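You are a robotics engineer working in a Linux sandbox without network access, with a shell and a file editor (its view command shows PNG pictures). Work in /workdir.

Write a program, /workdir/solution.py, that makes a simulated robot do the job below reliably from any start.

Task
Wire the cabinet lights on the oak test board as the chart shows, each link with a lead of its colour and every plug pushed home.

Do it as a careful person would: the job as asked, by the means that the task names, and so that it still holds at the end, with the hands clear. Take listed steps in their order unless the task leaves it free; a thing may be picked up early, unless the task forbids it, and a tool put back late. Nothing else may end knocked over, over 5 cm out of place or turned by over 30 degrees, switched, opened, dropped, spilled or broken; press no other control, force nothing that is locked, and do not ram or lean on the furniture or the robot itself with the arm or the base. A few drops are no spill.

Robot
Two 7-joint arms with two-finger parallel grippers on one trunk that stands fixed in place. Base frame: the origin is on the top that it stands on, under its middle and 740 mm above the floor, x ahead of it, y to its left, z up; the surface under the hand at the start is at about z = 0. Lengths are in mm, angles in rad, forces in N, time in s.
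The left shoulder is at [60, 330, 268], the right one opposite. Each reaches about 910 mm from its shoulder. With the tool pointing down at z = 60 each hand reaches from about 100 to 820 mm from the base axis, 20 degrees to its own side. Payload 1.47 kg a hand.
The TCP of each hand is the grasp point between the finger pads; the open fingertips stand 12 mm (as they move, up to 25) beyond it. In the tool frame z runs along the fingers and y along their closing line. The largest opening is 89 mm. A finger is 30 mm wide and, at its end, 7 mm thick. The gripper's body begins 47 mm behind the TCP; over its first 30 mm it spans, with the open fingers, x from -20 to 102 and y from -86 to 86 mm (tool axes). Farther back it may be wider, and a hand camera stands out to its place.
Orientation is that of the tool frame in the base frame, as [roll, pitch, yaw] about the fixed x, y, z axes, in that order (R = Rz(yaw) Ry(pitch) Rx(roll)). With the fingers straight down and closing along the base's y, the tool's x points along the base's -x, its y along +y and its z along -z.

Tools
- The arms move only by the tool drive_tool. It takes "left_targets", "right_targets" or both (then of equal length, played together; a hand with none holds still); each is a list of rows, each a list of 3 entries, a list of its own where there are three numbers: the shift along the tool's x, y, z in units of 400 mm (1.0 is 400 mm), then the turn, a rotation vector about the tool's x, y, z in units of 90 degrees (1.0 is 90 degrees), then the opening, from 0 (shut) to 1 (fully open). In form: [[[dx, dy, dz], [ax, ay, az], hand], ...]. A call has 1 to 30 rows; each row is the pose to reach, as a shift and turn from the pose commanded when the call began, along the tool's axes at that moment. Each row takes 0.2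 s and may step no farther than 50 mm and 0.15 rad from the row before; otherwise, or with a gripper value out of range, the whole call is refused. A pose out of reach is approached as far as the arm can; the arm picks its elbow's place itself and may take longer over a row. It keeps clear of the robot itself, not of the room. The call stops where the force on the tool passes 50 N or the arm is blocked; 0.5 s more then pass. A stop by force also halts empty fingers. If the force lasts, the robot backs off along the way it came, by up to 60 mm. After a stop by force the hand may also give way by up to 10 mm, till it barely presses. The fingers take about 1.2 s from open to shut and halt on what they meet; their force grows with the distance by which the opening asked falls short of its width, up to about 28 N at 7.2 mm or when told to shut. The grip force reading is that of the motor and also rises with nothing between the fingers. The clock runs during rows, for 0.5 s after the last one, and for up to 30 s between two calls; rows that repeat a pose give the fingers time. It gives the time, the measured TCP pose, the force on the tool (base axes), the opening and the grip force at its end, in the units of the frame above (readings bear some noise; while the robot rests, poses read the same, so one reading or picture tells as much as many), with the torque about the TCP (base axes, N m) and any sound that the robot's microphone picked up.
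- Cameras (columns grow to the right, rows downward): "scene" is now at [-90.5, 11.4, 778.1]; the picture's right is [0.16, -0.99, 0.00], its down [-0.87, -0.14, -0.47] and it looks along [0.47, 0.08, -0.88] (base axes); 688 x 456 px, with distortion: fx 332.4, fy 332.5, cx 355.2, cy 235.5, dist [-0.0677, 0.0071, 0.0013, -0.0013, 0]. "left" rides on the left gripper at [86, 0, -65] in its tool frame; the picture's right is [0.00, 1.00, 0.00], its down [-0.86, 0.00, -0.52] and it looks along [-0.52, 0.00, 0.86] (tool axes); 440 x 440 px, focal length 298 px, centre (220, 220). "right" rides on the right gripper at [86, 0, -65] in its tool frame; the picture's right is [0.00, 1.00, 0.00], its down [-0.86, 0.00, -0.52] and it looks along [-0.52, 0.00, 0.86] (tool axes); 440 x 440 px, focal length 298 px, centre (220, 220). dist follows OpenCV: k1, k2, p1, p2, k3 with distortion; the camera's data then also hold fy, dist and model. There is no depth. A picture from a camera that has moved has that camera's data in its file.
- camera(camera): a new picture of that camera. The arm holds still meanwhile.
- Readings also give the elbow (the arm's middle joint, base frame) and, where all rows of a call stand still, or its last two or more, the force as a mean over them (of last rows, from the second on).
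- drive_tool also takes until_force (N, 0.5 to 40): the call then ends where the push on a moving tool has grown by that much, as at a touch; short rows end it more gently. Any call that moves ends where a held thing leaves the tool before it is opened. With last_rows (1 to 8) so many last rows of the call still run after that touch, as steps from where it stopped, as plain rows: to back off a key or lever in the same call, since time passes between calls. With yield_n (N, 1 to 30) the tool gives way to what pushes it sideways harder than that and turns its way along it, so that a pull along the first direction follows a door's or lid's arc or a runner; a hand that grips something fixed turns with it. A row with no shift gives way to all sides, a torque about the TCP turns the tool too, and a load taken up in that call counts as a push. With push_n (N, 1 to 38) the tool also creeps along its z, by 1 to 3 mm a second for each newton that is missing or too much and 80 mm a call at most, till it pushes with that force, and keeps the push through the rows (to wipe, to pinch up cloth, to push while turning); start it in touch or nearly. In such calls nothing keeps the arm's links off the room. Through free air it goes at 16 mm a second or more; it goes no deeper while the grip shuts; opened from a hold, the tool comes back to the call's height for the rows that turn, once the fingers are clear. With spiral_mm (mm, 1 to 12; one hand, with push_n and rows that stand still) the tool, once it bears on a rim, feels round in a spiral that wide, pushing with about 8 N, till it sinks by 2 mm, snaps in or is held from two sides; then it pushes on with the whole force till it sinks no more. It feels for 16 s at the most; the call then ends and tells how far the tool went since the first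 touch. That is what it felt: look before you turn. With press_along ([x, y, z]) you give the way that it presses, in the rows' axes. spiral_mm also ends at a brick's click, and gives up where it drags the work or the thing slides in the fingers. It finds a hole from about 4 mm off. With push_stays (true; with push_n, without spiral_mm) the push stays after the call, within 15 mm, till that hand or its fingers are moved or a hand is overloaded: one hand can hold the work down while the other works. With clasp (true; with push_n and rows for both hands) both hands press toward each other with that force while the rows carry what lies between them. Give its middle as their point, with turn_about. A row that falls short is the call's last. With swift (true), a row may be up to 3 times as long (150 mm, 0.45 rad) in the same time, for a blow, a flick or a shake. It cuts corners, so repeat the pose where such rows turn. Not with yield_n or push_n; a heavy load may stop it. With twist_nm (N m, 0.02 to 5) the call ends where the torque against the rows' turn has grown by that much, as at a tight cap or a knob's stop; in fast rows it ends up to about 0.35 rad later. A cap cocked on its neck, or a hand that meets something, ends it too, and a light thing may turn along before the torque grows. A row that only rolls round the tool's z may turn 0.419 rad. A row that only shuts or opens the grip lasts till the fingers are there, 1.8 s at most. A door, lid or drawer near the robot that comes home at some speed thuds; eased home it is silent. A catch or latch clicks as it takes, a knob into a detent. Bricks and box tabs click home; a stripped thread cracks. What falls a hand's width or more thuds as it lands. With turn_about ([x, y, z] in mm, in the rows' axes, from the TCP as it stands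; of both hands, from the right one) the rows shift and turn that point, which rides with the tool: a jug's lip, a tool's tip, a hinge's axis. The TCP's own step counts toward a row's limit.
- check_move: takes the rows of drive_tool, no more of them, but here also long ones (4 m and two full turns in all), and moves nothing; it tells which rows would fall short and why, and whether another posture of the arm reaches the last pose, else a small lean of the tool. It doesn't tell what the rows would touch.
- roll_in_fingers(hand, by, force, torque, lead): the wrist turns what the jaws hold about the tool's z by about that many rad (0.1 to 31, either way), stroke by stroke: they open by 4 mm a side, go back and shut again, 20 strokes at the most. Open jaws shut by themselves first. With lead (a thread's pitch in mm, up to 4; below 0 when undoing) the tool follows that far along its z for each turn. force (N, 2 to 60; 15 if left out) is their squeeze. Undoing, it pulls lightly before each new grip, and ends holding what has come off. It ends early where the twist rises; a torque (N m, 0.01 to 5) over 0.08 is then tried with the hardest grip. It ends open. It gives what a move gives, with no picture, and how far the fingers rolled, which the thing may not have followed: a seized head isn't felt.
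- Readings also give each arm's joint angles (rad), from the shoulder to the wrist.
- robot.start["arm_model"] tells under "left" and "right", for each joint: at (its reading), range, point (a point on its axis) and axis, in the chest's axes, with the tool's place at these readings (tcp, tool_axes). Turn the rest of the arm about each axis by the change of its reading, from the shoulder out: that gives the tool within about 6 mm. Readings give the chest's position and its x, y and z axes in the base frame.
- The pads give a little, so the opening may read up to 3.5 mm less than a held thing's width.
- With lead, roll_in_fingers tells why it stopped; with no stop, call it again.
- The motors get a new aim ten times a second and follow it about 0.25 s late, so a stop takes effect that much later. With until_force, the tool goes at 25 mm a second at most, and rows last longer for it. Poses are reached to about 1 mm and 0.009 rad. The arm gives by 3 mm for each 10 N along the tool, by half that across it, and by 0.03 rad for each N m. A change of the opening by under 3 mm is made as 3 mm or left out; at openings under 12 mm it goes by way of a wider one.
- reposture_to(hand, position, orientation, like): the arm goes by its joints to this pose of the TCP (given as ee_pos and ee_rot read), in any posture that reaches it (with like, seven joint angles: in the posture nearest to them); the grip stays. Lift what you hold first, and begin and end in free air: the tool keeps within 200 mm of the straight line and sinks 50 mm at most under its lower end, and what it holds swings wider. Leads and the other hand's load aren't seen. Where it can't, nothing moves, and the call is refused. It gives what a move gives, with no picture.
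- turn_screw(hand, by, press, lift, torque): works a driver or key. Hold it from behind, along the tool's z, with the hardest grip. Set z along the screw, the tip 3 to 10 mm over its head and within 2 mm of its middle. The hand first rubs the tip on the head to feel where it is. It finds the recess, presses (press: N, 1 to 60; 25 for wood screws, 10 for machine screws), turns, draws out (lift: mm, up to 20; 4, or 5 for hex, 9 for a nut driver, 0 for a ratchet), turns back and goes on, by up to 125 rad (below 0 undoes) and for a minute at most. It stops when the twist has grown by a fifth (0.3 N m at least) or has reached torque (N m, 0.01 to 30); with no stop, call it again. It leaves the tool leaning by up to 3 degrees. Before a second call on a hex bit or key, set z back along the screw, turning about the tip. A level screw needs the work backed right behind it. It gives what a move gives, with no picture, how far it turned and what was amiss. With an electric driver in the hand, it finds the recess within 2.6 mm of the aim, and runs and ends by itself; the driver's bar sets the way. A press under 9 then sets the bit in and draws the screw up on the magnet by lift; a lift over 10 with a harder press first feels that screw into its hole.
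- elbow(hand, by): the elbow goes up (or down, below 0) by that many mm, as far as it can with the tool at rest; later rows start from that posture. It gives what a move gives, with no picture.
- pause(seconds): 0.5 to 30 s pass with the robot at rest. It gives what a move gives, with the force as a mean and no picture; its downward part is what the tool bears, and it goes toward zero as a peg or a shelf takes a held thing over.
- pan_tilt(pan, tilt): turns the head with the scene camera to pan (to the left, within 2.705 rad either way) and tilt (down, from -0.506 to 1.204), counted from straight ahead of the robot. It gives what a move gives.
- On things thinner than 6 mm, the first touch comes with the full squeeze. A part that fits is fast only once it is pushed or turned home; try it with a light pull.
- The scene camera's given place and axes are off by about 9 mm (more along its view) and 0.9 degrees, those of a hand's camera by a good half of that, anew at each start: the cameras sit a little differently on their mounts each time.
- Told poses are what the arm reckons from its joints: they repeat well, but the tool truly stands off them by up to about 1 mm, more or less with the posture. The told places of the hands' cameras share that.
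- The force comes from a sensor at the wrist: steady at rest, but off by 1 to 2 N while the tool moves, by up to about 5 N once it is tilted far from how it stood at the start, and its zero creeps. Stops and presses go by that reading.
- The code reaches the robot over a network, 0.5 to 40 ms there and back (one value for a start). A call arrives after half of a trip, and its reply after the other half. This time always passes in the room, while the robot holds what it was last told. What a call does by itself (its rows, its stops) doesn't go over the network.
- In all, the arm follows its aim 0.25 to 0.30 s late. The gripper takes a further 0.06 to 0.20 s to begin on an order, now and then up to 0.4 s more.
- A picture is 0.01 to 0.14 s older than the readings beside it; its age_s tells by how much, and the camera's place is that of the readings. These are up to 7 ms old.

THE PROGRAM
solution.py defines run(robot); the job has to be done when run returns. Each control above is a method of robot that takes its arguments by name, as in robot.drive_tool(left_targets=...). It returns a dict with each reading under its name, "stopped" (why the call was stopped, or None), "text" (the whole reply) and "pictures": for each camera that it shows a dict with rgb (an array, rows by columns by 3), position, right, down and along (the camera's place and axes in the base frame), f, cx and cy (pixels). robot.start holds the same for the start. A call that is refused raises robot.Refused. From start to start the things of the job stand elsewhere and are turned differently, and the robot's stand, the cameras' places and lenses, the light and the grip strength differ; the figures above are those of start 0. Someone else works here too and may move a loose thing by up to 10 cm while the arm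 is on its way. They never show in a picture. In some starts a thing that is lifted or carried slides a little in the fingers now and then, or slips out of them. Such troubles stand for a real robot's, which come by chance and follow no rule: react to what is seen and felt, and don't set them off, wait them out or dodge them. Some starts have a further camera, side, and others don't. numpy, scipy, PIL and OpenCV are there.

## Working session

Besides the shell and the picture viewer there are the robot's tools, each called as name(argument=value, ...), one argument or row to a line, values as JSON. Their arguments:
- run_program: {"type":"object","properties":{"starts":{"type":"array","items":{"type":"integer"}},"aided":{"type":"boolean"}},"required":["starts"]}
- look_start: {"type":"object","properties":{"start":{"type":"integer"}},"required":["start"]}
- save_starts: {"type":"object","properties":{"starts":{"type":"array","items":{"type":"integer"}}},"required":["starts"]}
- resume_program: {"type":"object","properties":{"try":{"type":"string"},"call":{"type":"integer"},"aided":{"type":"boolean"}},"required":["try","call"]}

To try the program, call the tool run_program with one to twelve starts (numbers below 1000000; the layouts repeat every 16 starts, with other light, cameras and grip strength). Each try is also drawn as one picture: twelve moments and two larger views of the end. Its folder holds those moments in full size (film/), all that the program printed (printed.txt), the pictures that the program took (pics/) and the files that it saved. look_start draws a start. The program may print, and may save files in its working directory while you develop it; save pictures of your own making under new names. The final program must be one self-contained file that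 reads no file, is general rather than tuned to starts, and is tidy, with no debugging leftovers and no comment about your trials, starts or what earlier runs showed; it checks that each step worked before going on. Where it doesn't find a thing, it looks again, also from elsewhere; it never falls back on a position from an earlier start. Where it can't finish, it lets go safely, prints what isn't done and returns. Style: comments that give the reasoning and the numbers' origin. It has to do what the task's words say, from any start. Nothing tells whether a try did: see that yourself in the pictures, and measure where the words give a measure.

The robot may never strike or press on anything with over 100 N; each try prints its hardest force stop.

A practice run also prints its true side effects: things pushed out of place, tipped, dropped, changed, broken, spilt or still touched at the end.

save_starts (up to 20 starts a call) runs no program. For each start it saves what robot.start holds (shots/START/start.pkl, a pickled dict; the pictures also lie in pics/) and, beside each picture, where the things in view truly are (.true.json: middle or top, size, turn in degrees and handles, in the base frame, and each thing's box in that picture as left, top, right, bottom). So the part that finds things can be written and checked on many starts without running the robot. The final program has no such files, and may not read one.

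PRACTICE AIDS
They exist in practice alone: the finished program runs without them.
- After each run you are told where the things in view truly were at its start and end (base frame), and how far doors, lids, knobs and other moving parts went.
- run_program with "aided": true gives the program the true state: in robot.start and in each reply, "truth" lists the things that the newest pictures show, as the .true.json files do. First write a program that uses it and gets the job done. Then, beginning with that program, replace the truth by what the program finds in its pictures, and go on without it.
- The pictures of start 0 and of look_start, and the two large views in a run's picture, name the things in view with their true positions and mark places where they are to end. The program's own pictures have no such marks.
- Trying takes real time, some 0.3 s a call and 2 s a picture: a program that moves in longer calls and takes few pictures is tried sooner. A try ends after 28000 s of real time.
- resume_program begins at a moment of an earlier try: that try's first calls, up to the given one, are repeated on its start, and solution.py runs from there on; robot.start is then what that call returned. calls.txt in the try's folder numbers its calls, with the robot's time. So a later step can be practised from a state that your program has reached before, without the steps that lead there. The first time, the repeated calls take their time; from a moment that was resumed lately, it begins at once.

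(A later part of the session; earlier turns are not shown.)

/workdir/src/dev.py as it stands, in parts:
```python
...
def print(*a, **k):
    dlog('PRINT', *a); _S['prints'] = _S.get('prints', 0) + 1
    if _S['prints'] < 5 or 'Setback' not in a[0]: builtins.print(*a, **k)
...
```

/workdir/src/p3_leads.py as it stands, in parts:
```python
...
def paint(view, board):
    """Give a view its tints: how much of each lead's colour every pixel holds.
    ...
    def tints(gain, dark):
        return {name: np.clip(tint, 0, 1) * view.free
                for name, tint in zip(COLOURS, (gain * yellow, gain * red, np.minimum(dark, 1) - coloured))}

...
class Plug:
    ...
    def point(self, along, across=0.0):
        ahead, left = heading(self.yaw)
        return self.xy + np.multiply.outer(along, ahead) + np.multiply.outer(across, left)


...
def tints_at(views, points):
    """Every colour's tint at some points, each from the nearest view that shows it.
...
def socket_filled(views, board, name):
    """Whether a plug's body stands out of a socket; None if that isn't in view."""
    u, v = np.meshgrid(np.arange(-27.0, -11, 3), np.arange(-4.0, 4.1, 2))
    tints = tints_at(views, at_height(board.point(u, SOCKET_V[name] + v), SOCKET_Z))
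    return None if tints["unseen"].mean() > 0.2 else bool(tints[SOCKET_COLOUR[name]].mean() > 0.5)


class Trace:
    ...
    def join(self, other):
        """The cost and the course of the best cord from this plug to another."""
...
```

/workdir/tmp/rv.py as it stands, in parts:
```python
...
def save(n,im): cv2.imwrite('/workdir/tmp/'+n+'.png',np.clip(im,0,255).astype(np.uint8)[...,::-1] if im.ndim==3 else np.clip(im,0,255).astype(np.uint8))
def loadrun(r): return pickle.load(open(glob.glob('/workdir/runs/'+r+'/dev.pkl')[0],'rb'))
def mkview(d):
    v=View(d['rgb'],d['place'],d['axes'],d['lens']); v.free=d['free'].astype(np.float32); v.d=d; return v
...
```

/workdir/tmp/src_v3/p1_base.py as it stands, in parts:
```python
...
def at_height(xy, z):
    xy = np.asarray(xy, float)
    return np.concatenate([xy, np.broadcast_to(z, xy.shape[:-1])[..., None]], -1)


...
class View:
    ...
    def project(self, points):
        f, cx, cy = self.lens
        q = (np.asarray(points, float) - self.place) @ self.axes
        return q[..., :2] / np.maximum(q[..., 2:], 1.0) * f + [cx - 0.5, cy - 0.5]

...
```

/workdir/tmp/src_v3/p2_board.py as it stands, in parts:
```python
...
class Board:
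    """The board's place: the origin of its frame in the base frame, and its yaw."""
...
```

```bash
cd /workdir && cat solution.py | tail -60; cat tmp/lg.sh; cat tmp/rv.py; cat tmp/ed.py; ls runs | tail -30
```

```text
        if n is None: n=max(1,int(np.ceil(max(np.linalg.norm(d)/step,np.linalg.norm(a)/0.13))))
        if g is not None: s.grip[h]=g
        return [[list(d*k/n/400),list(a*k/n/(np.pi/2)),min(1,s.grip[h])] for k in range(1,n+1)]
    def go(s,h,p,R=None,step=40,g=None,show=False,n=None,**kw):
        t=time.time()
        r=s.take(s.r.drive_tool(**{h+'_targets':s.rows(h,p,R,step,g,n)},**kw),show)
        print(h,'go',np.round(p,1),'->',r[h+'_ee_pos'],r[h+'_ee_rot'],'F',r[h+'_force'],'op',r[h+'_opening'],r[h+'_gripper_force'],'stop',r['stopped'],'t',r['t'],'real %.1f'%(time.time()-t))
        return r
    def shut(s,h,g,show=False):
        s.grip[h]=g
        r=s.take(s.r.drive_tool(**{h+'_targets':[[[0,0,0],[0,0,0],g]]}),show)
        print(h,'grip',g,r[h+'_ee_pos'],'F',r[h+'_force'],'op',r[h+'_opening'],r[h+'_gripper_force'],r['stopped'],'t',r['t'])
        return r
    def cam(s,c,tag=''):
        t=time.time()
        r=s.r.camera(camera=c)
        s.take(r)
        s.log.append((tag,c,r['pictures'][c],{k:v for k,v in s.last.items() if k not in('pictures',)}))
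        print('pic',len(s.log)-1,tag,c,'real %.1f'%(time.time()-t))
        return r
    def save(s): pickle.dump(s.log,open('log.pkl','wb'))
    def fine(s,h,p,R,n=3,tol=0.25):
        for i in range(n):
            p0,R0=s.pose(h)
            if np.linalg.norm(p0-p)<tol and Rot.from_matrix(R0.T@R).magnitude()<0.004: break
            s.go(h,p,R)
    def rel(s,h,d,n=1,show=False,**kw):
        p0,R0=s.pose(h); d=R0.T@np.array(d,float)
        r=s.take(s.r.drive_tool(**{h+'_targets':[[list(d*k/n/400),[0,0,0],s.grip[h]] for k in range(1,n+1)]},**kw),show)
        extra=[l for l in r['text'].split('\n') if not l.startswith(('left','right','chest','head','t:'))]
        print(h,'rel',r[h+'_ee_pos'],r[h+'_ee_rot'],'F',r[h+'_force'],r[h+'_ft_torque'],'op',r[h+'_opening'],'t',r['t'],[e[:150] for e in extra],[k for k in r if not k.startswith(('left','right','chest','head'))][4:])
        return r
    def both(s,pl,Rl,pr,Rr,g=None):
        n=max(len(s.rows('left',pl,Rl,45)),len(s.rows('right',pr,Rr,45)))
        r=s.take(s.r.drive_tool(left_targets=s.rows('left',pl,Rl,g=g,n=n),right_targets=s.rows('right',pr,Rr,g=g,n=n)))
        print('both',r['left_ee_pos'],r['right_ee_pos'],r['left_elbow'],r['right_elbow'],r['left_joint angles'],r['right_joint angles'],r['stopped'])
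    def grips(s,g):
        s.grip={'left':g,'right':g}
        row=[[[0,0,0],[0,0,0],g]]
        s.take(s.r.drive_tool(left_targets=row,right_targets=row))
def tr(b,h,tag=''):
    r=b.take(b.r.camera(camera=h)); p=b.pose(h)[0]
    for t in r.get('truth') or []:
        if 'plug' in t['name'] and abs(t['centre'][1]-p[1])<15 and t['centre'][2]>20: print('   ',tag,t['name'],np.round(t['centre'],1),t['yaw'],t['tilt'])
def rel(b,h,d,n=1,**kw):
    p0,R0=b.pose(h); d=R0.T@np.array(d,float)
    r=b.take(b.r.drive_tool(**{h+'_targets':[[list(d*k/n/400),[0,0,0],b.grip[h]] for k in range(1,n+1)]},**kw))
    print(r[h+'_ee_pos'],r[h+'_ee_rot'],'F',r[h+'_force'],r[h+'_opening'],r['t'],'SNAP'*('snap' in r['text']),'stop'*bool(r['stopped']))
def quiet(f,*a,**k):
    import io,contextlib
    with contextlib.redirect_stdout(io.StringIO()): f(*a,**k)
def run(robot):
    b=Bot(robot); h='right'; b.grip[h]=0
    p,R=b.pose(h); R=down(np.pi)
    quiet(b.shut,h,18/89)
    quiet(b.go,h,[438,35.2,54.4],R,step=6); quiet(b.shut,h,0); tr(b,h)
    for f in (6,10,14,18,22):
        try: rel(b,h,[0,0,0],n=10,push_n=f,press_along=[1,0,0],yield_n=1); tr(b,h)
        except robot.Refused as e: print(e); break
    quiet(b.shut,h,18/89); tr(b,h)
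#!/bin/sh
# lg.sh run t0 t1 [all]
awk -F'[][]' -v a=$2 -v b=$3 '$2+0>=a && $2+0<=b' /workdir/runs/$1/dev.txt | if [ -n "$4" ]; then grep -v ' view '; else grep -v '^\[ *[0-9]*\]   '; fi | cut -c1-${W:-190}
import pickle,glob,sys
for f in sorted(glob.glob('/workdir/src/p[1-4]_*.py')): exec(open(f).read())
def save(n,im): cv2.imwrite('/workdir/tmp/'+n+'.png',np.clip(im,0,255).astype(np.uint8)[...,::-1] if im.ndim==3 else np.clip(im,0,255).astype(np.uint8))
def loadrun(r): return pickle.load(open(glob.glob('/workdir/runs/'+r+'/dev.pkl')[0],'rb'))
def mkview(d):
    v=View(d['rgb'],d['place'],d['axes'],d['lens']); v.free=d['free'].astype(np.float32); v.d=d; return v
def ortho(D,k,y0=None,y1=None,step=1.3,draw=True):
    S=D['states'][k]; b=Board(*S['board']); V=[mkview(D['views'][j]) for j in S['views']]
    if y0 is None: y0,y1=b.origin[1]+480,b.origin[1]-480
    x0=b.origin[0]+40
    X,Y=np.meshgrid(np.arange(x0,x0-360,-step),np.arange(y0,y1,-step),indexing='ij'); P=at_height(np.stack([X,Y],-1),4.)
    im=np.zeros(P.shape,np.float32); near=np.full(X.shape,np.inf)
    for v in V:
        a,f=v.look_up(P); d=np.linalg.norm(P-v.place,axis=-1); m=f&(d<near); im[m]=a[m]; near[m]=d[m]
    px=lambda q:np.c_[(y0-q[:,1])/step,(x0-q[:,0])/step].round().astype(np.int32)
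    if draw:
        for i,e in enumerate(S['ends']):
            if e['other']>i: cv2.polylines(im,[px(e['cord'])],False,[(0,255,255),(255,0,255),(255,255,255)][i%3],1)
            if not e['socket']: cv2.putText(im,str(i),tuple(map(int,px(e['xy'][None])[0]+[7,0])),0,0.45,(0,0,255),1)
    cv2.putText(im,'%d t%d'%(k,S['t']),(5,im.shape[0]-8),0,0.6,(0,0,255),2)
    return im
def grid(T,n):
    T=list(T)
    while len(T)%n: T.append(0*T[0])
    return np.vstack([np.hstack(T[k:k+n]) for k in range(0,len(T),n)])
if __name__=='__main__':
    D=loadrun(sys.argv[1]); ks=eval(sys.argv[2]); yy=eval(sys.argv[3]) if len(sys.argv)>3 else (None,None)
    T=[ortho(D,k,*yy,draw=len(sys.argv)<5) for k in ks]
    save('a',grid(T,max(1,min(len(T),1600//T[0].shape[1]))))
def sub(f,a,b,n=1):
    s=open(f).read(); assert s.count(a)>=1,(f,a); assert n==0 or s.count(a)==n,(f,a,s.count(a)); open(f,'w').write(s.replace(a,b))
p1,p2,p3,p4,p5,p6,dev=['/workdir/src/'+x for x in('p1_base.py','p2_board.py','p3_leads.py','p4_plan.py','p5_arms.py','p6_job.py','dev.py')]
015_start21
015_start23
015_start24
015_start25
015_start26
015_start28
015_start29
015_start31
016_start31
017_start13
017_start17
017_start26
017_start28
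017_start31
017_start7
018_start19
018_start20
018_start22
018_start26
018_start27
018_start28
018_start30
018_start31
018_start34
018_start39
018_start40
018_start45
019_start31
020_start31
021_start31
```

```bash
cd /workdir && cat src/explib.py; cat runs/021*/printed.txt | head -60
```

```text
import numpy as np, cv2, time, pickle
from scipy.spatial.transform import Rotation as Rot
def down(yaw=0., tilt=0.):
    R0=np.array([[-1.,0,0],[0,1,0],[0,0,-1]])
    return Rot.from_euler('z',yaw).as_matrix()@Rot.from_euler('y',-tilt).as_matrix()@R0
class Bot:
    def __init__(s,robot):
        s.r=robot; s.last=robot.start; s.grip={h:robot.start[h+'_opening']/89 for h in('left','right')}
        s.log=[]
    def pose(s,h):
        return np.array(s.last[h+'_ee_pos'],float), Rot.from_euler('xyz',s.last[h+'_ee_rot']).as_matrix()
    def take(s,r,show=False):
        if 'left_ee_pos' in r: s.last=r
        if show: print(r['text'], list(r.get('pictures',{})))
        return r
    def rows(s,h,p,R,step=40,g=None,n=None):
        p0,R0=s.pose(h)
        if R is None: R=R0
        d=R0.T@(np.array(p,float)-p0); a=Rot.from_matrix(R0.T@R).as_rotvec()
        if n is None: n=max(1,int(np.ceil(max(np.linalg.norm(d)/step,np.linalg.norm(a)/0.13))))
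        if g is not None: s.grip[h]=g
        return [[list(d*k/n/400),list(a*k/n/(np.pi/2)),min(1,s.grip[h])] for k in range(1,n+1)]
    def go(s,h,p,R=None,step=40,g=None,show=False,n=None,**kw):
        t=time.time()
        r=s.take(s.r.drive_tool(**{h+'_targets':s.rows(h,p,R,step,g,n)},**kw),show)
        print(h,'go',np.round(p,1),'->',r[h+'_ee_pos'],r[h+'_ee_rot'],'F',r[h+'_force'],'op',r[h+'_opening'],r[h+'_gripper_force'],'stop',r['stopped'],'t',r['t'],'real %.1f'%(time.time()-t))
        return r
    def shut(s,h,g,show=False):
        s.grip[h]=g
        r=s.take(s.r.drive_tool(**{h+'_targets':[[[0,0,0],[0,0,0],g]]}),show)
        print(h,'grip',g,r[h+'_ee_pos'],'F',r[h+'_force'],'op',r[h+'_opening'],r[h+'_gripper_force'],r['stopped'],'t',r['t'])
        return r
    def cam(s,c,tag=''):
        t=time.time()
        r=s.r.camera(camera=c)
        s.take(r)
        s.log.append((tag,c,r['pictures'][c],{k:v for k,v in s.last.items() if k not in('pictures',)}))
        print('pic',len(s.log)-1,tag,c,'real %.1f'%(time.time()-t))
        return r
    def save(s): pickle.dump(s.log,open('log.pkl','wb'))
    def fine(s,h,p,R,n=3,tol=0.25):
        for i in range(n):
            p0,R0=s.pose(h)
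            if np.linalg.norm(p0-p)<tol and Rot.from_matrix(R0.T@R).magnitude()<0.004: break
            s.go(h,p,R)
    def rel(s,h,d,n=1,show=False,**kw):
        p0,R0=s.pose(h); d=R0.T@np.array(d,float)
        r=s.take(s.r.drive_tool(**{h+'_targets':[[list(d*k/n/400),[0,0,0],s.grip[h]] for k in range(1,n+1)]},**kw),show)
        extra=[l for l in r['text'].split('\n') if not l.startswith(('left','right','chest','head','t:'))]
        print(h,'rel',r[h+'_ee_pos'],r[h+'_ee_rot'],'F',r[h+'_force'],r[h+'_ft_torque'],'op',r[h+'_opening'],'t',r['t'],[e[:150] for e in extra],[k for k in r if not k.startswith(('left','right','chest','head'))][4:])
        return r
    def both(s,pl,Rl,pr,Rr,g=None):
        n=max(len(s.rows('left',pl,Rl,45)),len(s.rows('right',pr,Rr,45)))
        r=s.take(s.r.drive_tool(left_targets=s.rows('left',pl,Rl,g=g,n=n),right_targets=s.rows('right',pr,Rr,g=g,n=n)))
        print('both',r['left_ee_pos'],r['right_ee_pos'],r['left_elbow'],r['right_elbow'],r['left_joint angles'],r['right_joint angles'],r['stopped'])
    def grips(s,g):
        s.grip={'left':g,'right':g}
        row=[[[0,0,0],[0,0,0],g]]
        s.take(s.r.drive_tool(left_targets=row,right_targets=row))
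     black plug [475.  35.  36.] -91.0 89
[437.8, 35.6, 53.3] [3.136, 0.012, 0.005] F [-4.5, 0.2, -0.1] 6.1 440.2  
     black plug [475.  35.  36.] -91.0 91
[439.3, 35.7, 53.9] [3.131, 0.028, 0.005] F [-8.7, 0.1, 0.4] 6.1 442.8 SNAP 
     black plug [477.  35.  36.] -91.0 90
[441.0, 35.5, 54.0] [3.123, 0.054, 0.005] F [-13.0, -1.0, 0.9] 6.1 445.5  
     black plug [478.  35.  36.] -91.0 91
[442.0, 35.0, 54.3] [3.119, 0.098, 0.009] F [-15.9, 0.5, 1.0] 6.1 448.1  
     black plug [478.  35.  36.] -90.0 91
[443.1, 35.3, 54.4] [3.117, 0.148, 0.003] F [-20.5, -0.8, 2.6] 6.3 450.8  
     black plug [478.  35.  35.] -90.0 92
     black plug [478.  35.  36.] -90.0 91
```

```bash
cd /workdir && for r in runs/018*; do echo $r spirals $(grep -c spiral_mm $r/dev.txt) spiral_snaps $(grep spiral_mm $r/dev.txt | grep -c 'snap') pressed $(grep -c PRESSED $r/dev.txt) press_snaps $(grep PRESSED $r/dev.txt | grep -c SNAP) nosnap $(grep -c "didn't snap" $r/dev.txt); done; grep -h spiral_mm runs/018_start45/dev.txt | cut -c1-420 | head -20
```

```text
runs/018_start19 spirals 12 spiral_snaps 12 pressed 12 press_snaps 0 nosnap 0
runs/018_start20 spirals 14 spiral_snaps 12 pressed 14 press_snaps 0 nosnap 2
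runs/018_start22 spirals 12 spiral_snaps 12 pressed 12 press_snaps 0 nosnap 0
runs/018_start26 spirals 13 spiral_snaps 12 pressed 13 press_snaps 0 nosnap 1
runs/018_start27 spirals 29 spiral_snaps 9 pressed 32 press_snaps 3 nosnap 17
runs/018_start28 spirals 14 spiral_snaps 13 pressed 13 press_snaps 0 nosnap 1
runs/018_start30 spirals 12 spiral_snaps 12 pressed 12 press_snaps 0 nosnap 0
runs/018_start31 spirals 19 spiral_snaps 12 pressed 19 press_snaps 0 nosnap 7
runs/018_start34 spirals 16 spiral_snaps 11 pressed 17 press_snaps 1 nosnap 4
runs/018_start39 spirals 14 spiral_snaps 14 pressed 12 press_snaps 0 nosnap 0
runs/018_start40 spirals 12 spiral_snaps 12 pressed 12 press_snaps 0 nosnap 0
runs/018_start45 spirals 14 spiral_snaps 12 pressed 14 press_snaps 0 nosnap 2
[   58]   #51 10 {'push_n': 25.0, 'press_along': [1, 0, 0], 'spiral_mm': 5.0} l [464.8, 170.4, 54.4] F[-10.2, -5.4, -1.2] op12.5 el [296]  ['the left tool went since the first touch: [4.3, 1.7, -0.1]']
[  132]   #93 10 {'push_n': 25.0, 'press_along': [1, 0, 0], 'spiral_mm': 5.0} l [473.5, 84.5, 55.4] F[-1.6, -0.3, 0.6] op12.9 el [279] stopped in row 10 (left hand): it sank and bears again, or is held from two sides ['the left tool went since the first touch: [10.8, -0.4, 0.6]', 'heard: snap']
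[  159]   #107 10 {'push_n': 25.0, 'press_along': [1, 0, 0], 'spiral_mm': 5.0} l [469.6, 489.6, 55.4] F[-1.2, 0.0, 0.1] op12.9 el [349] stopped in row 10 (left hand): it sank and bears again, or is held from two sides ['the left tool went since the first touch: [11.8, -0.1, 0.8]', 'heard: snap']
[  187]   #121 10 {'push_n': 25.0, 'press_along': [1, 0, 0], 'spiral_mm': 5.0} r [474.5, -319.7, 55.4] F[-1.7, 0.1, 0.7] op12.9 el [-324] stopped in row 10 (right hand): it sank and bears again, or is held from two sides ['the right tool went since the first touch: [10.0, 0.0, 0.8]', 'heard: snap']
[  216]   #135 10 {'push_n': 25.0, 'press_along': [1, 0, 0], 'spiral_mm': 5.0} l [470.8, 354.6, 55.2] F[-1.1, 0.3, 0.3] op12.9 el [332] stopped in row 10 (left hand): it sank and bears again, or is held from two sides ['the left tool went since the first touch: [8.1, 0.0, 0.6]', 'heard: snap']
[  268]   #162 10 {'push_n': 25.0, 'press_along': [1, 0, 0], 'spiral_mm': 5.0} r [473.6, -217.9, 55.5] F[-1.2, 0.5, 0.4] op12.9 el [-314] stopped in row 10 (right hand): it sank and bears again, or is held from two sides ['the right tool went since the first touch: [11.7, 0.3, 0.6]', 'heard: snap']
[  298]   #176 10 {'push_n': 25.0, 'press_along': [1, 0, 0], 'spiral_mm': 5.0} r [473.8, -130.5, 55.2] F[-1.8, 0.5, 0.7] op12.9 el [-305] stopped in row 10 (right hand): it sank and bears again, or is held from two sides ['the right tool went since the first touch: [10.8, 0.4, 0.7]', 'heard: snap']
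[  329]   #190 10 {'push_n': 25.0, 'press_along': [1, 0, 0], 'spiral_mm': 5.0} r [472.6, -42.5, 55.8] F[-1.0, 0.8, 0.8] op12.5 el [-294] stopped in row 10 (right hand): it sank and bears again, or is held from two sides ['the right tool went since the first touch: [11.1, 0.7, 0.6]', 'heard: snap']
[  362]   #206 10 {'push_n': 25.0, 'press_along': [1, 0, 0], 'spiral_mm': 5.0} l [469.9, 0.6, 55.4] F[-1.2, 0.8, 0.2] op12.9 el [253] stopped in row 10 (left hand): it sank and bears again, or is held from two sides ['the left tool went since the first touch: [9.8, -0.1, 0.9]', 'heard: snap']
[  389]   #220 10 {'push_n': 25.0, 'press_along': [1, 0, 0], 'spiral_mm': 5.0} l [469.1, 214.7, 55.7] F[-1.1, 0.2, 0.5] op12.9 el [307] stopped in row 10 (left hand): it sank and bears again, or is held from two sides ['the left tool went since the first touch: [8.3, 0.2, 0.5]', 'heard: snap']
[  420]   #234 10 {'push_n': 25.0, 'press_along': [1, 0, 0], 'spiral_mm': 5.0} l [469.3, 260.8, 55.4] F[-1.8, 0.4, 1.0] op12.2 el [313] stopped in row 10 (left hand): it sank and bears again, or is held from two sides ['the left tool went since the first touch: [10.4, 0.2, 0.5]', 'heard: snap']
[  453]   #248 10 {'push_n': 25.0, 'press_along': [1, 0, 0], 'spiral_mm': 5.0} r [474.4, -86.8, 55.8] F[-1.6, 0.9, 0.1] op12.2 el [-271] stopped in row 10 (right hand): it sank and bears again, or is held from two sides ['the right tool went since the first touch: [10.4, 0.3, 0.8]', 'heard: snap']
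[  481]   #262 10 {'push_n': 25.0, 'press_along': [1, 0, 0], 'spiral_mm': 5.0} l [466.6, 168.7, 55.7] F[-7.1, -1.7, -2.4] op12.2 el [302]  ['the left tool went since the first touch: [3.7, -0.1, 0.7]']
[  547]   #292 10 {'push_n': 25.0, 'press_along': [1, 0, 0], 'spiral_mm': 5.0} l [470.5, 168.7, 55.5] F[-1.1, 0.5, 0.6] op12.9 el [302] stopped in row 10 (left hand): it sank and bears again, or is held from two sides ['the left tool went since the first touch: [9.2, 0.1, 0.9]', 'heard: snap']
```

```bash
cd /workdir && W=170 tmp/lg.sh 018_start39 0 2000 | grep -v -e SURVEY -e CLOSE -e CROSS -e CAL | head -230
```

```text
[    0] REPOSTURE left [1.1, -0.3, -0.7, 2.2, 0.0, 1.6, -2.7] None
[   20] BOARD True [489.0, 88.6] [([488.5, 85.7], 0.08), ([485.4, 86.6], 0.11)]
[   22] REPOSTURE right [0.3, -0.7, 0.2, 2.3, 0.1, 1.3, 0.5] None
[   26] REPOSTURE left [0.2, -0.9, -0.1, 2.5, -0.1, 1.4, 0.2] None
[   40] UNWEAVE ('b7', ['b11'])
[   40] MOVE b7 -> PARK call 42
[   46] DOWN right [390.8, -11.2] 18.2 along -7.0 open 23 height 0.2
[   47] TOOK over 18.7 opening 12.8
[   59] LAID [409.8, -88.6]
[   69] UNWEAVE ('b11', ['b7'])
[   69] MOVE b10 -> PARK call 67
[   75] DOWN right [419.2, -118.6] -9.6 along -7.0 open 23 height 2.7
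[   77] TOOK over 21.9 opening 12.8
[   87] LAID [411.2, -170.9]
[  101] UNWEAVE ('b11', ['b7'])
[  101] MOVE b11 -> PARK call 97
[  107] DOWN right [434.1, -60.4] -11.3 along -7.0 open 23 height 0.1
[  109] TOOK over 18.6 opening 12.8
[  121] LAID [411.3, -139.5]
[  131] UNWEAVE None
[  138] UNWEAVE None
[  138] MOVE r4 -> DIMMER IN call 134
[  145] DOWN left [412.0, 206.4] -12.7 along -7.0 open 23 height 0.3
[  146] TOOK over 18.8 opening 12.8
[  162] PLUGGED DIMMER IN left
[  164] MOVE r3 -> DIMMER OUT call 148
[  173] DOWN left [383.3, 157.9] -6.0 along -7.0 open 23 height 0.0
[  174] TOOK over 18.6 opening 12.8
[  190] PLUGGED DIMMER OUT left
[  192] MOVE b7 -> SPLITTER 1 call 162
[  200] DOWN right [403.1, -90.4] -5.2 along -7.0 open 23 height 0.0
[  201] TOOK over 18.6 opening 12.8
[  217] PLUGGED SPLITTER 1 right
[  219] MOVE b11 -> SPLITTER 3 call 176
[  228] DOWN right [406.6, -140.3] -26.3 along -7.0 open 23 height 0.2
[  230] TOOK over 18.8 opening 12.8
[  244] PLUGGED SPLITTER 3 right
[  246] MOVE y1 -> SENSOR OUT call 190
[  255] DOWN left [383.8, 449.2] 17.3 along -7.0 open 23 height 0.1
[  256] TOOK over 18.6 opening 12.8
[  272] PLUGGED SENSOR OUT left
[  274] MOVE b8 -> SINK IN call 204
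[  283] DOWN right [398.0, -230.5] 17.6 along -7.0 open 23 height 0.2
[  284] TOOK over 18.6 opening 12.8
[  301] PLUGGED SINK IN right
[  304] PRINT The plug has come out of SINK IN.
[  312] MOVE b9 -> SPLITTER 2 call 227
[  323] DOWN right [374.4, -170.1] 32.3 along -7.0 open 23 height 3.8
[  325] TOOK over 22.4 opening 12.0
[  342] PLUGGED SPLITTER 2 right
[  352] MOVE b10 -> WINDOW IN call 251
[  363] DOWN right [446.2, -214.4] -21.9 along -7.0 open 23 height 0.3
[  364] TOOK over 18.7 opening 12.8
[  380] PLUGGED WINDOW IN right
[  390] MOVE b8 -> SINK IN call 274
[  400] DOWN right [456.8, -322.4] -2.0 along -7.0 open 23 height 0.3
[  401] TOOK over 18.6 opening 13.6
[  402] PRINT Setback: SINK IN: a hand didn't arrive (stopped in row 1 (right hand): the force on the tool changed by as much as was asked; the commanded pose now lies on
[  416] MOVE r5 -> DRIVER OUT call 296
[  426] DOWN left [426.1, 267.4] -13.6 along -7.0 open 23 height 0.0
[  427] TOOK over 18.4 opening 12.4
[  444] PLUGGED DRIVER OUT left
[  454] MOVE y0 -> DIMMER SENSOR call 319
[  464] DOWN left [403.3, 392.5] -1.4 along -7.0 open 23 height 0.0
[  465] TOOK over 18.5 opening 12.0
[  483] PLUGGED DIMMER SENSOR left
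[  494] MOVE r2 -> PARK call 342
[  504] DOWN left [378.5, 95.1] -12.7 along -7.0 open 23 height -0.2
[  506] TOOK over 18.3 opening 12.0
[  514] LAID [439.2, 124.3]
[  524] MOVE b6 -> HOB IN call 364
[  535] DOWN left [374.7, 46.8] 33.7 along -7.0 open 23 height 0.0
[  536] TOOK over 18.6 opening 12.4
[  552] PLUGGED HOB IN left
[  554] REPOSTURE left [0.2, -0.9, -0.1, 2.5, -0.1, 1.4, 0.2] None
[  559] REPOSTURE right [0.3, -0.9, 0.0, 2.5, -0.1, 1.4, 0.3] None
[  568] MOVE r2 -> SPLITTER IN call 390
[  577] DOWN left [431.8, 124.3] -0.9 along -7.0 open 23 height -0.1
[  578] TOOK over 18.4 opening 12.4
[  596] PLUGGED SPLITTER IN left
[  606] MOVE b8 -> SINK IN call 413
[  615] DOWN right [456.8, -323.6] -0.7 along -7.0 open 23 height 0.0
[  616] TOOK over 18.8 opening 12.0
[  618] PRINT Setback: SINK IN: a hand didn't arrive (stopped in row 1 (right hand): the force on the tool changed by as much as was asked; the commanded pose now lies on
[  631] MOVE b8 -> SINK IN call 435
[  640] DOWN right [456.8, -323.2] -0.7 along -7.0 open 23 height 0.1
[  642] TOOK over 18.5 opening 12.0
[  643] PRINT Setback: SINK IN: a hand didn't arrive (stopped in row 1 (right hand): the force on the tool changed by as much as was asked; the commanded pose now lies on
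[  650] REPOSTURE right [0.3, -0.9, 0.0, 2.5, -0.1, 1.4, 0.3] None
[  658] MOVE b8 -> SINK IN call 458
[  667] DOWN right [456.8, -322.9] 0.1 along -7.0 open 23 height 0.0
[  669] TOOK over 18.5 opening 11.6
[  670] PRINT Setback: SINK IN: a hand didn't arrive (stopped in row 1 (right hand): the force on the tool changed by as much as was asked; the commanded pose now lies on
[  683] MOVE b8 -> SINK IN call 480
[  692] DOWN right [456.8, -323.7] -0.7 along -7.0 open 23 height 0.1
[  694] TOOK over 18.5 opening 11.6
[  695] PRINT Setback: SINK IN: a hand didn't arrive (stopped in row 1 (right hand): the force on the tool changed by as much as was asked; the commanded pose now lies on
[  708] MOVE b8 -> SINK IN call 502
[  718] DOWN right [456.8, -322.9] 0.1 along -7.0 open 23 height 0.1
[  719] TOOK over 18.4 opening 11.6
[  720] PRINT Setback: SINK IN: a hand didn't arrive (stopped in row 1 (right hand): the force on the tool changed by as much as was asked; the commanded pose now lies on
[  728] REPOSTURE right [0.3, -0.9, 0.0, 2.5, -0.1, 1.4, 0.3] None
[  737] MOVE b8 -> SINK IN call 525
[  747] DOWN right [456.8, -323.3] 1.0 along -7.0 open 23 height 0.1
[  748] TOOK over 18.5 opening 11.6
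[  749] PRINT Setback: SINK IN: a hand didn't arrive (stopped in row 1 (right hand): the force on the tool changed by as much as was asked; the commanded pose now lies on
[  762] MOVE b8 -> SINK IN call 547
[  772] DOWN right [456.7, -323.2] -0.7 along -7.0 open 23 height 0.1
[  773] TOOK over 18.6 opening 11.6
[  774] PRINT Setback: SINK IN: a hand didn't arrive (stopped in row 1 (right hand): the force on the tool changed by as much as was asked; the commanded pose now lies on
[  788] MOVE b8 -> SINK IN call 569
[  798] DOWN right [456.7, -323.1] -0.7 along -7.0 open 23 height 0.0
[  799] TOOK over 18.5 opening 11.6
[  800] PRINT Setback: SINK IN: a hand didn't arrive (stopped in row 1 (right hand): the force on the tool changed by as much as was asked; the commanded pose now lies on
[  808] REPOSTURE right [0.3, -0.9, 0.0, 2.5, -0.1, 1.4, 0.3] None
[  815] MOVE b8 -> SINK IN call 592
[  824] DOWN right [456.6, -323.6] 0.1 along -7.0 open 23 height 0.2
[  826] TOOK over 18.6 opening 11.6
[  826] PRINT Setback: SINK IN: a hand didn't arrive (stopped in row 1 (right hand): the force on the tool changed by as much as was asked; the commanded pose now lies on
[  839] MOVE b8 -> SINK IN call 614
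[  849] DOWN right [456.6, -323.2] 0.1 along -7.0 open 23 height 0.1
[  850] TOOK over 18.4 opening 11.6
[  851] PRINT Setback: SINK IN: a hand didn't arrive (stopped in row 1 (right hand): the force on the tool changed by as much as was asked; the commanded pose now lies on
[  864] MOVE b8 -> SINK IN call 636
[  874] DOWN right [456.8, -323.1] 1.0 along -7.0 open 23 height 0.0
[  875] TOOK over 18.4 opening 11.6
[  876] PRINT Setback: SINK IN: a hand didn't arrive (stopped in row 1 (right hand): the force on the tool changed by as much as was asked; the commanded pose now lies on
[  884] REPOSTURE right [0.3, -0.9, 0.0, 2.5, -0.1, 1.4, 0.3] None
[  892] MOVE b8 -> SINK IN call 659
[  902] DOWN right [456.6, -323.2] 1.0 along -7.0 open 23 height 0.2
[  903] TOOK over 18.7 opening 11.6
[  904] PRINT Setback: SINK IN: a hand didn't arrive (stopped in row 1 (right hand): the force on the tool changed by as much as was asked; the commanded pose now lies on
[  916] MOVE b8 -> SINK IN call 681
[  926] DOWN right [456.6, -323.1] -0.7 along -7.0 open 23 height 0.1
[  927] TOOK over 18.8 opening 11.6
[  928] PRINT Setback: SINK IN: a hand didn't arrive (stopped in row 1 (right hand): the force on the tool changed by as much as was asked; the commanded pose now lies on
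[  942] MOVE b8 -> SINK IN call 703
[  952] DOWN right [456.8, -323.0] -1.6 along -7.0 open 23 height 0.1
[  954] TOOK over 18.6 opening 11.6
[  955] PRINT Setback: SINK IN: a hand didn't arrive (stopped in row 1 (right hand): the force on the tool changed by as much as was asked; the commanded pose now lies on
[  962] PRINT The plug has come out of HOB IN.
[  962] REPOSTURE right [0.3, -0.9, 0.0, 2.5, -0.1, 1.4, 0.3] None
[  969] MOVE b6 -> HOB IN call 726
[  980] DOWN left [458.8, 83.0] 1.1 along -7.0 open 23 height 0.1
[  981] TOOK over 18.2 opening 11.6
[  982] PRINT Setback: HOB IN: a hand didn't arrive (stopped in row 1 (left hand): the force on the tool changed by as much as was asked; the commanded pose now lies on t
[  997] MOVE b6 -> HOB IN call 748
[ 1007] DOWN left [458.7, 82.5] 1.8 along -7.0 open 23 height 0.0
[ 1009] TOOK over 18.4 opening 11.2
[ 1010] PRINT Setback: HOB IN: a hand didn't arrive (stopped in row 1 (left hand): the force on the tool changed by as much as was asked; the commanded pose now lies on t
[ 1024] MOVE b6 -> HOB IN call 770
[ 1034] DOWN left [458.9, 82.9] 0.1 along -7.0 open 23 height 0.1
[ 1035] TOOK over 18.5 opening 11.6
[ 1036] PRINT Setback: HOB IN: a hand didn't arrive (stopped in row 1 (left hand): the force on the tool changed by as much as was asked; the commanded pose now lies on t
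[ 1041] REPOSTURE left [0.2, -0.9, -0.1, 2.5, -0.1, 1.4, 0.2] None
[ 1052] MOVE b6 -> HOB IN call 794
[ 1063] DOWN left [458.9, 83.1] 0.1 along -7.0 open 23 height -0.1
[ 1064] TOOK over 18.1 opening 11.6
[ 1065] PRINT Setback: HOB IN: a hand didn't arrive (stopped in row 1 (left hand): the force on the tool changed by as much as was asked; the commanded pose now lies on t
[ 1079] MOVE b6 -> HOB IN call 816
[ 1089] DOWN left [458.9, 83.2] 0.7 along -7.0 open 23 height -0.2
[ 1090] TOOK over 18.4 opening 11.6
[ 1092] PRINT Setback: HOB IN: a hand didn't arrive (stopped in row 1 (left hand): the force on the tool changed by as much as was asked; the commanded pose now lies on t
[ 1105] MOVE b6 -> HOB IN call 838
[ 1115] DOWN left [458.7, 82.6] 2.4 along -7.0 open 23 height 0.1
[ 1116] TOOK over 18.4 opening 11.2
[ 1117] PRINT Setback: HOB IN: a hand didn't arrive (stopped in row 1 (left hand): the force on the tool changed by as much as was asked; the commanded pose now lies on t
[ 1125] REPOSTURE right [0.3, -0.9, 0.0, 2.5, -0.1, 1.4, 0.3] None
[ 1132] MOVE b6 -> HOB IN call 861
[ 1142] DOWN left [458.7, 82.0] 2.4 along -7.0 open 23 height 0.0
[ 1143] TOOK over 18.4 opening 11.2
[ 1144] PRINT Setback: HOB IN: a hand didn't arrive (stopped in row 1 (left hand): the force on the tool changed by as much as was asked; the commanded pose now lies on t
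[ 1159] MOVE b6 -> HOB IN call 883
[ 1170] DOWN left [458.7, 82.6] 2.4 along -7.0 open 23 height 0.1
[ 1171] TOOK over 18.5 opening 11.2
[ 1172] PRINT Setback: HOB IN: a hand didn't arrive (stopped in row 1 (left hand): the force on the tool changed by as much as was asked; the commanded pose now lies on t
[ 1186] MOVE b6 -> HOB IN call 905
[ 1196] DOWN left [457.8, 82.7] 1.5 along -7.0 open 23 height 0.0
[ 1198] TOOK over 18.3 opening 11.6
[ 1199] PRINT Setback: HOB IN: a hand didn't arrive (stopped in row 1 (left hand): the force on the tool changed by as much as was asked; the commanded pose now lies on t
[ 1213] MOVE b6 -> HOB IN call 927
[ 1223] DOWN left [455.1, 82.9] 0.7 along -7.0 open 23 height 0.1
[ 1224] TOOK over 18.7 opening 11.6
[ 1225] PRINT Setback: HOB IN: a hand didn't arrive (stopped in row 1 (left hand): the force on the tool changed by as much as was asked; the commanded pose now lies on t
[ 1240] MOVE b6 -> HOB IN call 950
[ 1250] DOWN left [457.8, 80.9] 13.6 along -7.0 open 23 height 0.0
[ 1252] TOOK over 18.4 opening 12.8
[ 1267] PLUGGED HOB IN left
[ 1268] REPOSTURE left [0.2, -0.9, -0.1, 2.5, -0.1, 1.4, 0.2] None
[ 1273] REPOSTURE right [0.3, -0.9, 0.0, 2.5, -0.0, 1.4, 0.3] None
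[ 1281] MOVE b8 -> SINK IN call 976
[ 1292] DOWN right [456.8, -322.8] -0.7 along -7.0 open 23 height 0.1
[ 1293] TOOK over 18.4 opening 11.6
[ 1294] PRINT Setback: SINK IN: a hand didn't arrive (stopped in row 1 (right hand): the force on the tool changed by as much as was asked; the commanded pose now lies on
[ 1307] MOVE b8 -> SINK IN call 998
[ 1317] DOWN right [456.8, -322.2] -0.7 along -7.0 open 23 height 0.1
[ 1318] TOOK over 18.5 opening 11.6
[ 1319] PRINT Setback: SINK IN: a hand didn't arrive (stopped in row 1 (right hand): the force on the tool changed by as much as was asked; the commanded pose now lies on
[ 1333] MOVE b8 -> SINK IN call 1021
[ 1344] DOWN right [453.4, -321.1] -3.0 along -7.0 open 23 height 0.2
[ 1345] TOOK over 18.6 opening 11.6
[ 1346] PRINT Setback: SINK IN: a hand didn't arrive (stopped in row 1 (right hand): the force on the tool changed by as much as was asked; the commanded pose now lies on
[ 1353] MOVE b8 -> SINK IN call 1034
[ 1364] DOWN right [410.5, -323.5] -59.1 along -7.0 open 23 height 0.1
[ 1365] TOOK over 18.6 opening 12.8
[ 1381] PLUGGED SINK IN right
[ 1395] PRESSED SENSOR OUT left u -47.5 opening 6.4 
[ 1404] PRESSED DRIVER OUT left u -46.8 opening 6.4 
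[ 1412] PRESSED DIMMER SENSOR left u -47.5 opening 6.4 
[ 1420] PRESSED DIMMER IN left u -47.8 opening 6.4 
[ 1429] PRESSED DIMMER OUT left u -47.9 opening 6.4 
[ 1438] PRESSED HOB IN left u -47.8 opening 6.4 
[ 1447] PRESSED SPLITTER IN left u -48.0 opening 6.4 
[ 1457] PRESSED SPLITTER 1 right u -46.7 opening 6.0 
[ 1466] PRESSED SPLITTER 2 right u -47.6 opening 6.0 
[ 1474] PRESSED SPLITTER 3 right u -48.1 opening 5.6 
[ 1482] PRESSED WINDOW IN right u -46.7 opening 6.0 
[ 1491] PRESSED SINK IN right u -47.7 opening 5.6 
[ 1496] PRINT All links are plugged as the chart shows.
```

```bash
cd /workdir && grep SURVEY runs/018_start39/dev.txt | sed -n '9,12p;33,35p' | cut -c1-250; cat > tmp/s1.py <<'E'
exec(open('/workdir/tmp/rv.py').read().split("if __name__")[0])
D=loadrun('018_start39')
T=[]
for k,name in ((9,'SINK IN'),(10,'SINK IN'),(33,'HOB IN'),(32,'HOB IN')):
    S=D['states'][k]; b=Board(*S['board']); V=[paint(mkview(D['views'][j]),b) for j in S['views']]
    print(k,S['t'],[socket_filled([v],b,name) for v in V],socket_filled(V,b,name))
    p=at_height(b.point(-14,SOCKET_V[name]),SOCKET_Z)
    v=min(V,key=lambda v:np.linalg.norm(v.place-p))
    uv=v.project(p).round().astype(int)
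    im=np.pad(v.rgb,((40,40),(40,40),(0,0)))[uv[1]:uv[1]+80,uv[0]:uv[0]+80]
    tt=np.pad(v.tints['black'],40)[uv[1]:uv[1]+80,uv[0]:uv[0]+80]
    T.append(np.vstack([cv2.resize(im,None,fx=4,fy=4),cv2.resize(np.dstack([tt]*3).astype(np.float32)*255,None,fx=4,fy=4)]))
save('a',np.hstack(T))
E
python3 tmp/s1.py
```

```text
[  274] SURVEY 8 y0(411,391,-1|1.05) r2(386,94,-6|1.20) r5(435,265,-13|1.17) b6(378,51,34|1.33) b8(404,-228,18|1.18) b9(378,-174,17|1.08) b10(434,-189,3|1.17)
[  312] SURVEY 9 y0(411,392,-2|1.15) r2(385,94,-6|1.22) r5(435,265,-14|1.25) b6(379,51,36|1.31) b8(470,-318,0|0.00) b9(381,-166,33|1.18) b10(439,-194,2|1.21)
[  352] SURVEY 10 y0(411,392,-1|1.14) r2(385,95,-6|1.20) r5(435,264,-14|1.25) b6(379,51,35|1.31) b8(470,-318,0|0.00) b10(454,-217,-21|1.21)
[  390] SURVEY 11 y0(412,392,-1|1.14) r2(386,94,-6|1.20) r5(436,264,-14|1.24) b6(379,51,34|1.30) b8(470,-318,0|0.00)
[  997] SURVEY 32 b6(459,83,0|0.00) b8(457,-319,0|0.00)
[ 1024] SURVEY 33 b6(458,83,0|0.00) b8(457,-319,0|0.00)
[ 1052] SURVEY 34 b6(458,84,0|0.00) b8(457,-319,0|0.00)
9 312.2 [None, False, None, None, None, False, None, False] False
10 352.1 [None, True, None, None, None, True, None, True] True
33 1023.7 [True, True, None, False, True, None, True, False] False
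32 996.9 [True, True, None, True, True, None, True, False] True
```

View /workdir/tmp/a.png

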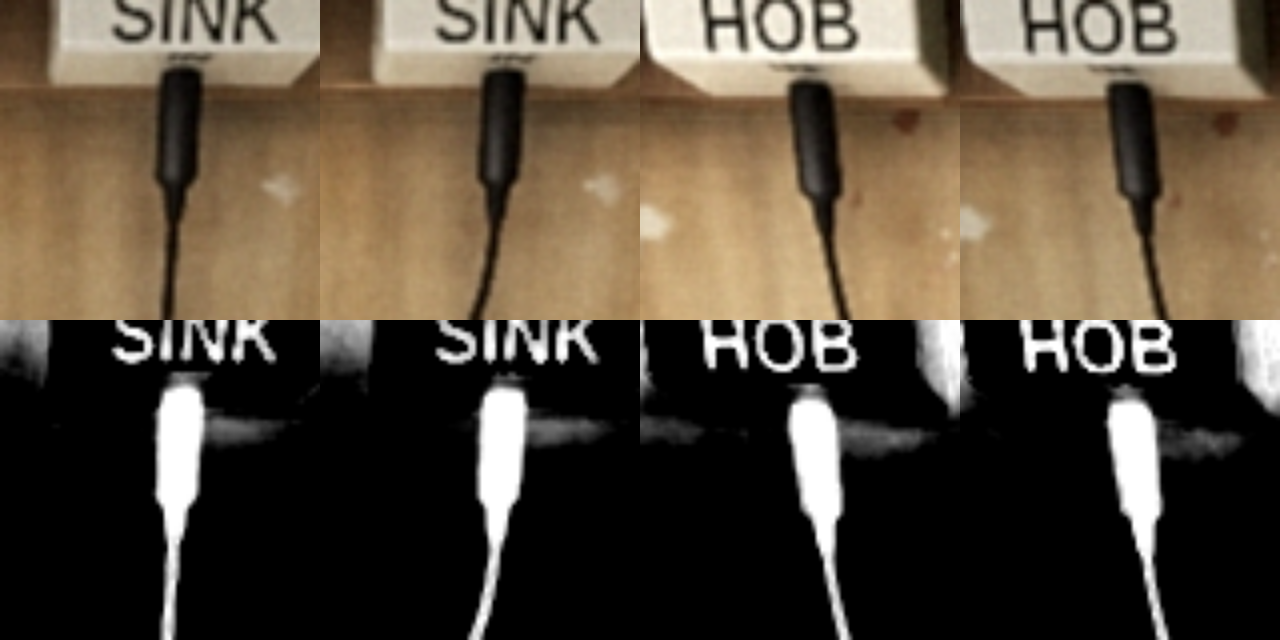

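```bash
cd /workdir && grep -h -e CAL -e BOARD runs/018_start39/dev.txt; grep -h CAL runs/018*/dev.txt | cut -c1-110; cat > tmp/s2.py <<'E'
exec(open('/workdir/tmp/rv.py').read().split("if __name__")[0])
import sys
# where is each seated plug seen, relative to where the board's frame says?
for r in sorted(glob.glob('/workdir/runs/018*')):
    D=loadrun(r.split('/')[-1]); S=D['states'][-1]; b=Board(*S['board']); V=[paint(mkview(D['views'][j]),b) for j in S['views'][:2]]
    out=[]
    for name in SOCKET_V:
        best=(0,0,0)
        for du in np.arange(-12,12.1,1):
            for dv in np.arange(-10,10.1,1):
                u, v = np.meshgrid(np.arange(-27.0, 0, 3), np.array([-9.,-5,-2.5,0,2.5,5,9]))
                t=tints_at(V,at_height(b.point(u+du,SOCKET_V[name]+v+dv),SOCKET_Z))[SOCKET_COLOUR[name]]
                s=t[1:-1].mean()-t[[0,-1]].mean()
                if s>best[0]: best=(s,du,dv)
        out.append('%.1f/%d/%d'%best)
    print(r[-7:],' '.join(out))
E
python3 tmp/s2.py
```

```text
[   13] CAL left 0.98 [-0.04, -1.295, -6.0, 0.0, -0.006, 0.001, -0.251]
[   13] CAL right 0.86 [2.838, -2.655, -0.023, 0.013, 0.005, -0.002, -0.049]
[   20] BOARD True [489.0, 88.6] [([488.5, 85.7], 0.08), ([485.4, 86.6], 0.11)]
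[   13] CAL left 0.98 [1.634, 1.74, -2.0, -0.002, 0.001, -0.01, -0.219]
[   13] CAL right 0.89 [-5.183, -3.37, 9.941, 0.016, -0.004, 0.0, -0.247]
[    6] CAL left 0.97 [-3.483, 0.821, 2.393, 0.009, 0.003, 0.005, -0.065]
[    6] CAL right 0.93 [-2.672, 2.401, 1.497, -0.002, 0.01, 0.002, -0.215]
[    6] CAL left 0.91 [5.987, -9.603, 5.619, 0.001, -0.001, -0.004, -0.212]
[    6] CAL right 0.92 [-5.653, -5.038, 4.359, 0.001, -0.005, -0.001, 0.138]
[    6] CAL left 0.98 [1.197, 0.717, 0.528, 0.002, 0.0, 0.003, -0.105]
[    6] CAL right 0.92 [-6.503, -0.476, 11.251, 0.005, -0.004, 0.002, -0.095]
[    6] CAL left 0.95 [-3.778, -1.461, 7.872, -0.001, 0.008, 0.001, -0.188]
[    6] CAL right 0.97 [-5.149, 6.993, -1.708, 0.009, -0.005, 0.003, -0.122]
[    6] CAL left 0.91 [-8.298, -0.24, 10.111, 0.004, -0.006, -0.01, 0.105]
[    6] CAL right 0.88 [5.605, 2.542, -2.6, 0.006, 0.003, 0.004, 0.035]
[    6] CAL left 0.9 [-0.804, -1.154, -2.357, 0.004, 0.001, -0.006, -0.11]
[    6] CAL right 0.87 [5.963, -1.518, 8.947, -0.001, 0.002, 0.002, -0.06]
[    6] CAL left 0.97 [-2.839, 0.593, 1.873, 0.009, -0.004, 0.004, -0.155]
[    6] CAL right 0.83 [-4.748, 5.005, 11.664, 0.001, -0.001, 0.0, 0.044]
[    6] CAL left 0.98 [-3.109, 3.663, 3.86, 0.0, 0.003, -0.004, -0.122]
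[    6] CAL right 0.84 [-5.599, 0.246, 11.574, 0.005, -0.003, -0.002, -0.275]
[   13] CAL left 0.98 [-0.04, -1.295, -6.0, 0.0, -0.006, 0.001, -0.251]
[   13] CAL right 0.86 [2.838, -2.655, -0.023, 0.013, 0.005, -0.002, -0.049]
[    6] CAL left 0.91 [-0.591, 5.914, 10.142, 0.002, 0.011, -0.002, 0.079]
[    6] CAL right 0.93 [1.584, 5.772, 0.649, 0.013, 0.005, -0.006, -0.295]
[   12] CAL left 0.92 [-1.953, 2.776, 0.037, 0.006, -0.004, -0.01, -0.074]
[   12] CAL right 0.93 [-2.476, -5.804, -0.885, 0.002, -0.001, 0.001, -0.158]
start19 1.0/2/2 1.0/2/2 0.9/2/2 1.0/2/2 0.9/2/3 0.9/4/3 0.9/6/5 0.9/5/4 0.9/6/4 0.9/6/4 0.9/6/4 0.8/6/3
start20 0.9/5/1 1.0/5/1 0.9/5/1 0.9/6/2 0.9/6/1 0.9/9/0 1.0/7/0 0.9/8/-1 0.8/7/-1 0.9/8/-1 0.9/7/-1 0.8/9/-1
start22 1.0/1/-1 1.0/2/-1 0.9/2/-2 0.9/2/-2 0.9/2/-2 0.9/1/-2 0.9/-1/1 0.9/2/0 0.8/2/-1 0.8/1/0 0.9/2/0 0.9/2/-1
start26 1.0/0/-3 1.0/0/-2 1.0/0/-2 1.0/0/-2 0.9/0/-2 0.9/0/-2 0.9/6/-2 0.9/7/-3 0.8/6/-3 0.9/6/-3 0.9/6/-3 0.8/7/-3
start27 1.0/7/1 1.0/6/1 0.9/7/1 0.9/6/1 0.9/6/1 0.9/8/0 0.9/12/0 0.9/12/-1 0.9/11/-1 0.9/11/-1 0.9/12/0 0.9/10/-1
start28 0.9/2/2 1.0/3/2 0.9/2/1 0.9/4/1 0.9/3/1 0.9/5/0 0.9/0/2 0.9/2/1 0.9/2/1 0.9/2/2 0.9/1/2 0.9/1/2
start30 1.0/5/2 1.0/3/2 1.0/4/2 0.9/4/1 0.9/4/1 0.9/4/2 0.9/4/3 1.0/6/3 0.9/7/2 0.9/7/2 0.9/6/2 0.8/5/2
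start31 1.0/0/-2 1.0/3/-1 1.0/3/-1 1.0/4/-1 0.9/4/-1 0.9/5/-2 0.9/7/-2 0.9/8/-2 0.8/9/-2 0.8/10/-2 0.9/11/-2 0.9/12/-3
start34 1.0/4/-1 1.0/3/-1 1.0/4/-1 1.0/3/-1 1.0/3/-1 0.8/-2/-2 0.9/6/-2 1.0/7/-2 0.9/7/-2 0.9/5/-2 0.9/8/-2 0.8/6/-2
start39 1.0/1/-2 1.0/2/-2 0.9/4/-2 0.9/3/-2 0.9/3/-1 0.8/-12/-3 0.9/7/-4 0.8/8/-4 0.8/7/-4 0.9/9/-4 0.9/8/-4 0.9/8/-5
start40 0.9/4/1 0.9/5/1 0.9/5/1 0.9/6/2 0.9/5/1 0.9/8/0 1.0/6/4 0.9/6/3 0.9/7/3 0.9/7/3 0.9/6/3 0.9/6/3
start45 1.0/5/1 0.9/3/1 0.9/3/1 0.9/3/1 0.9/4/0 0.9/5/0 0.9/5/2 0.8/8/2 0.8/7/2 0.9/8/2 0.9/7/2 0.9/7/2
```

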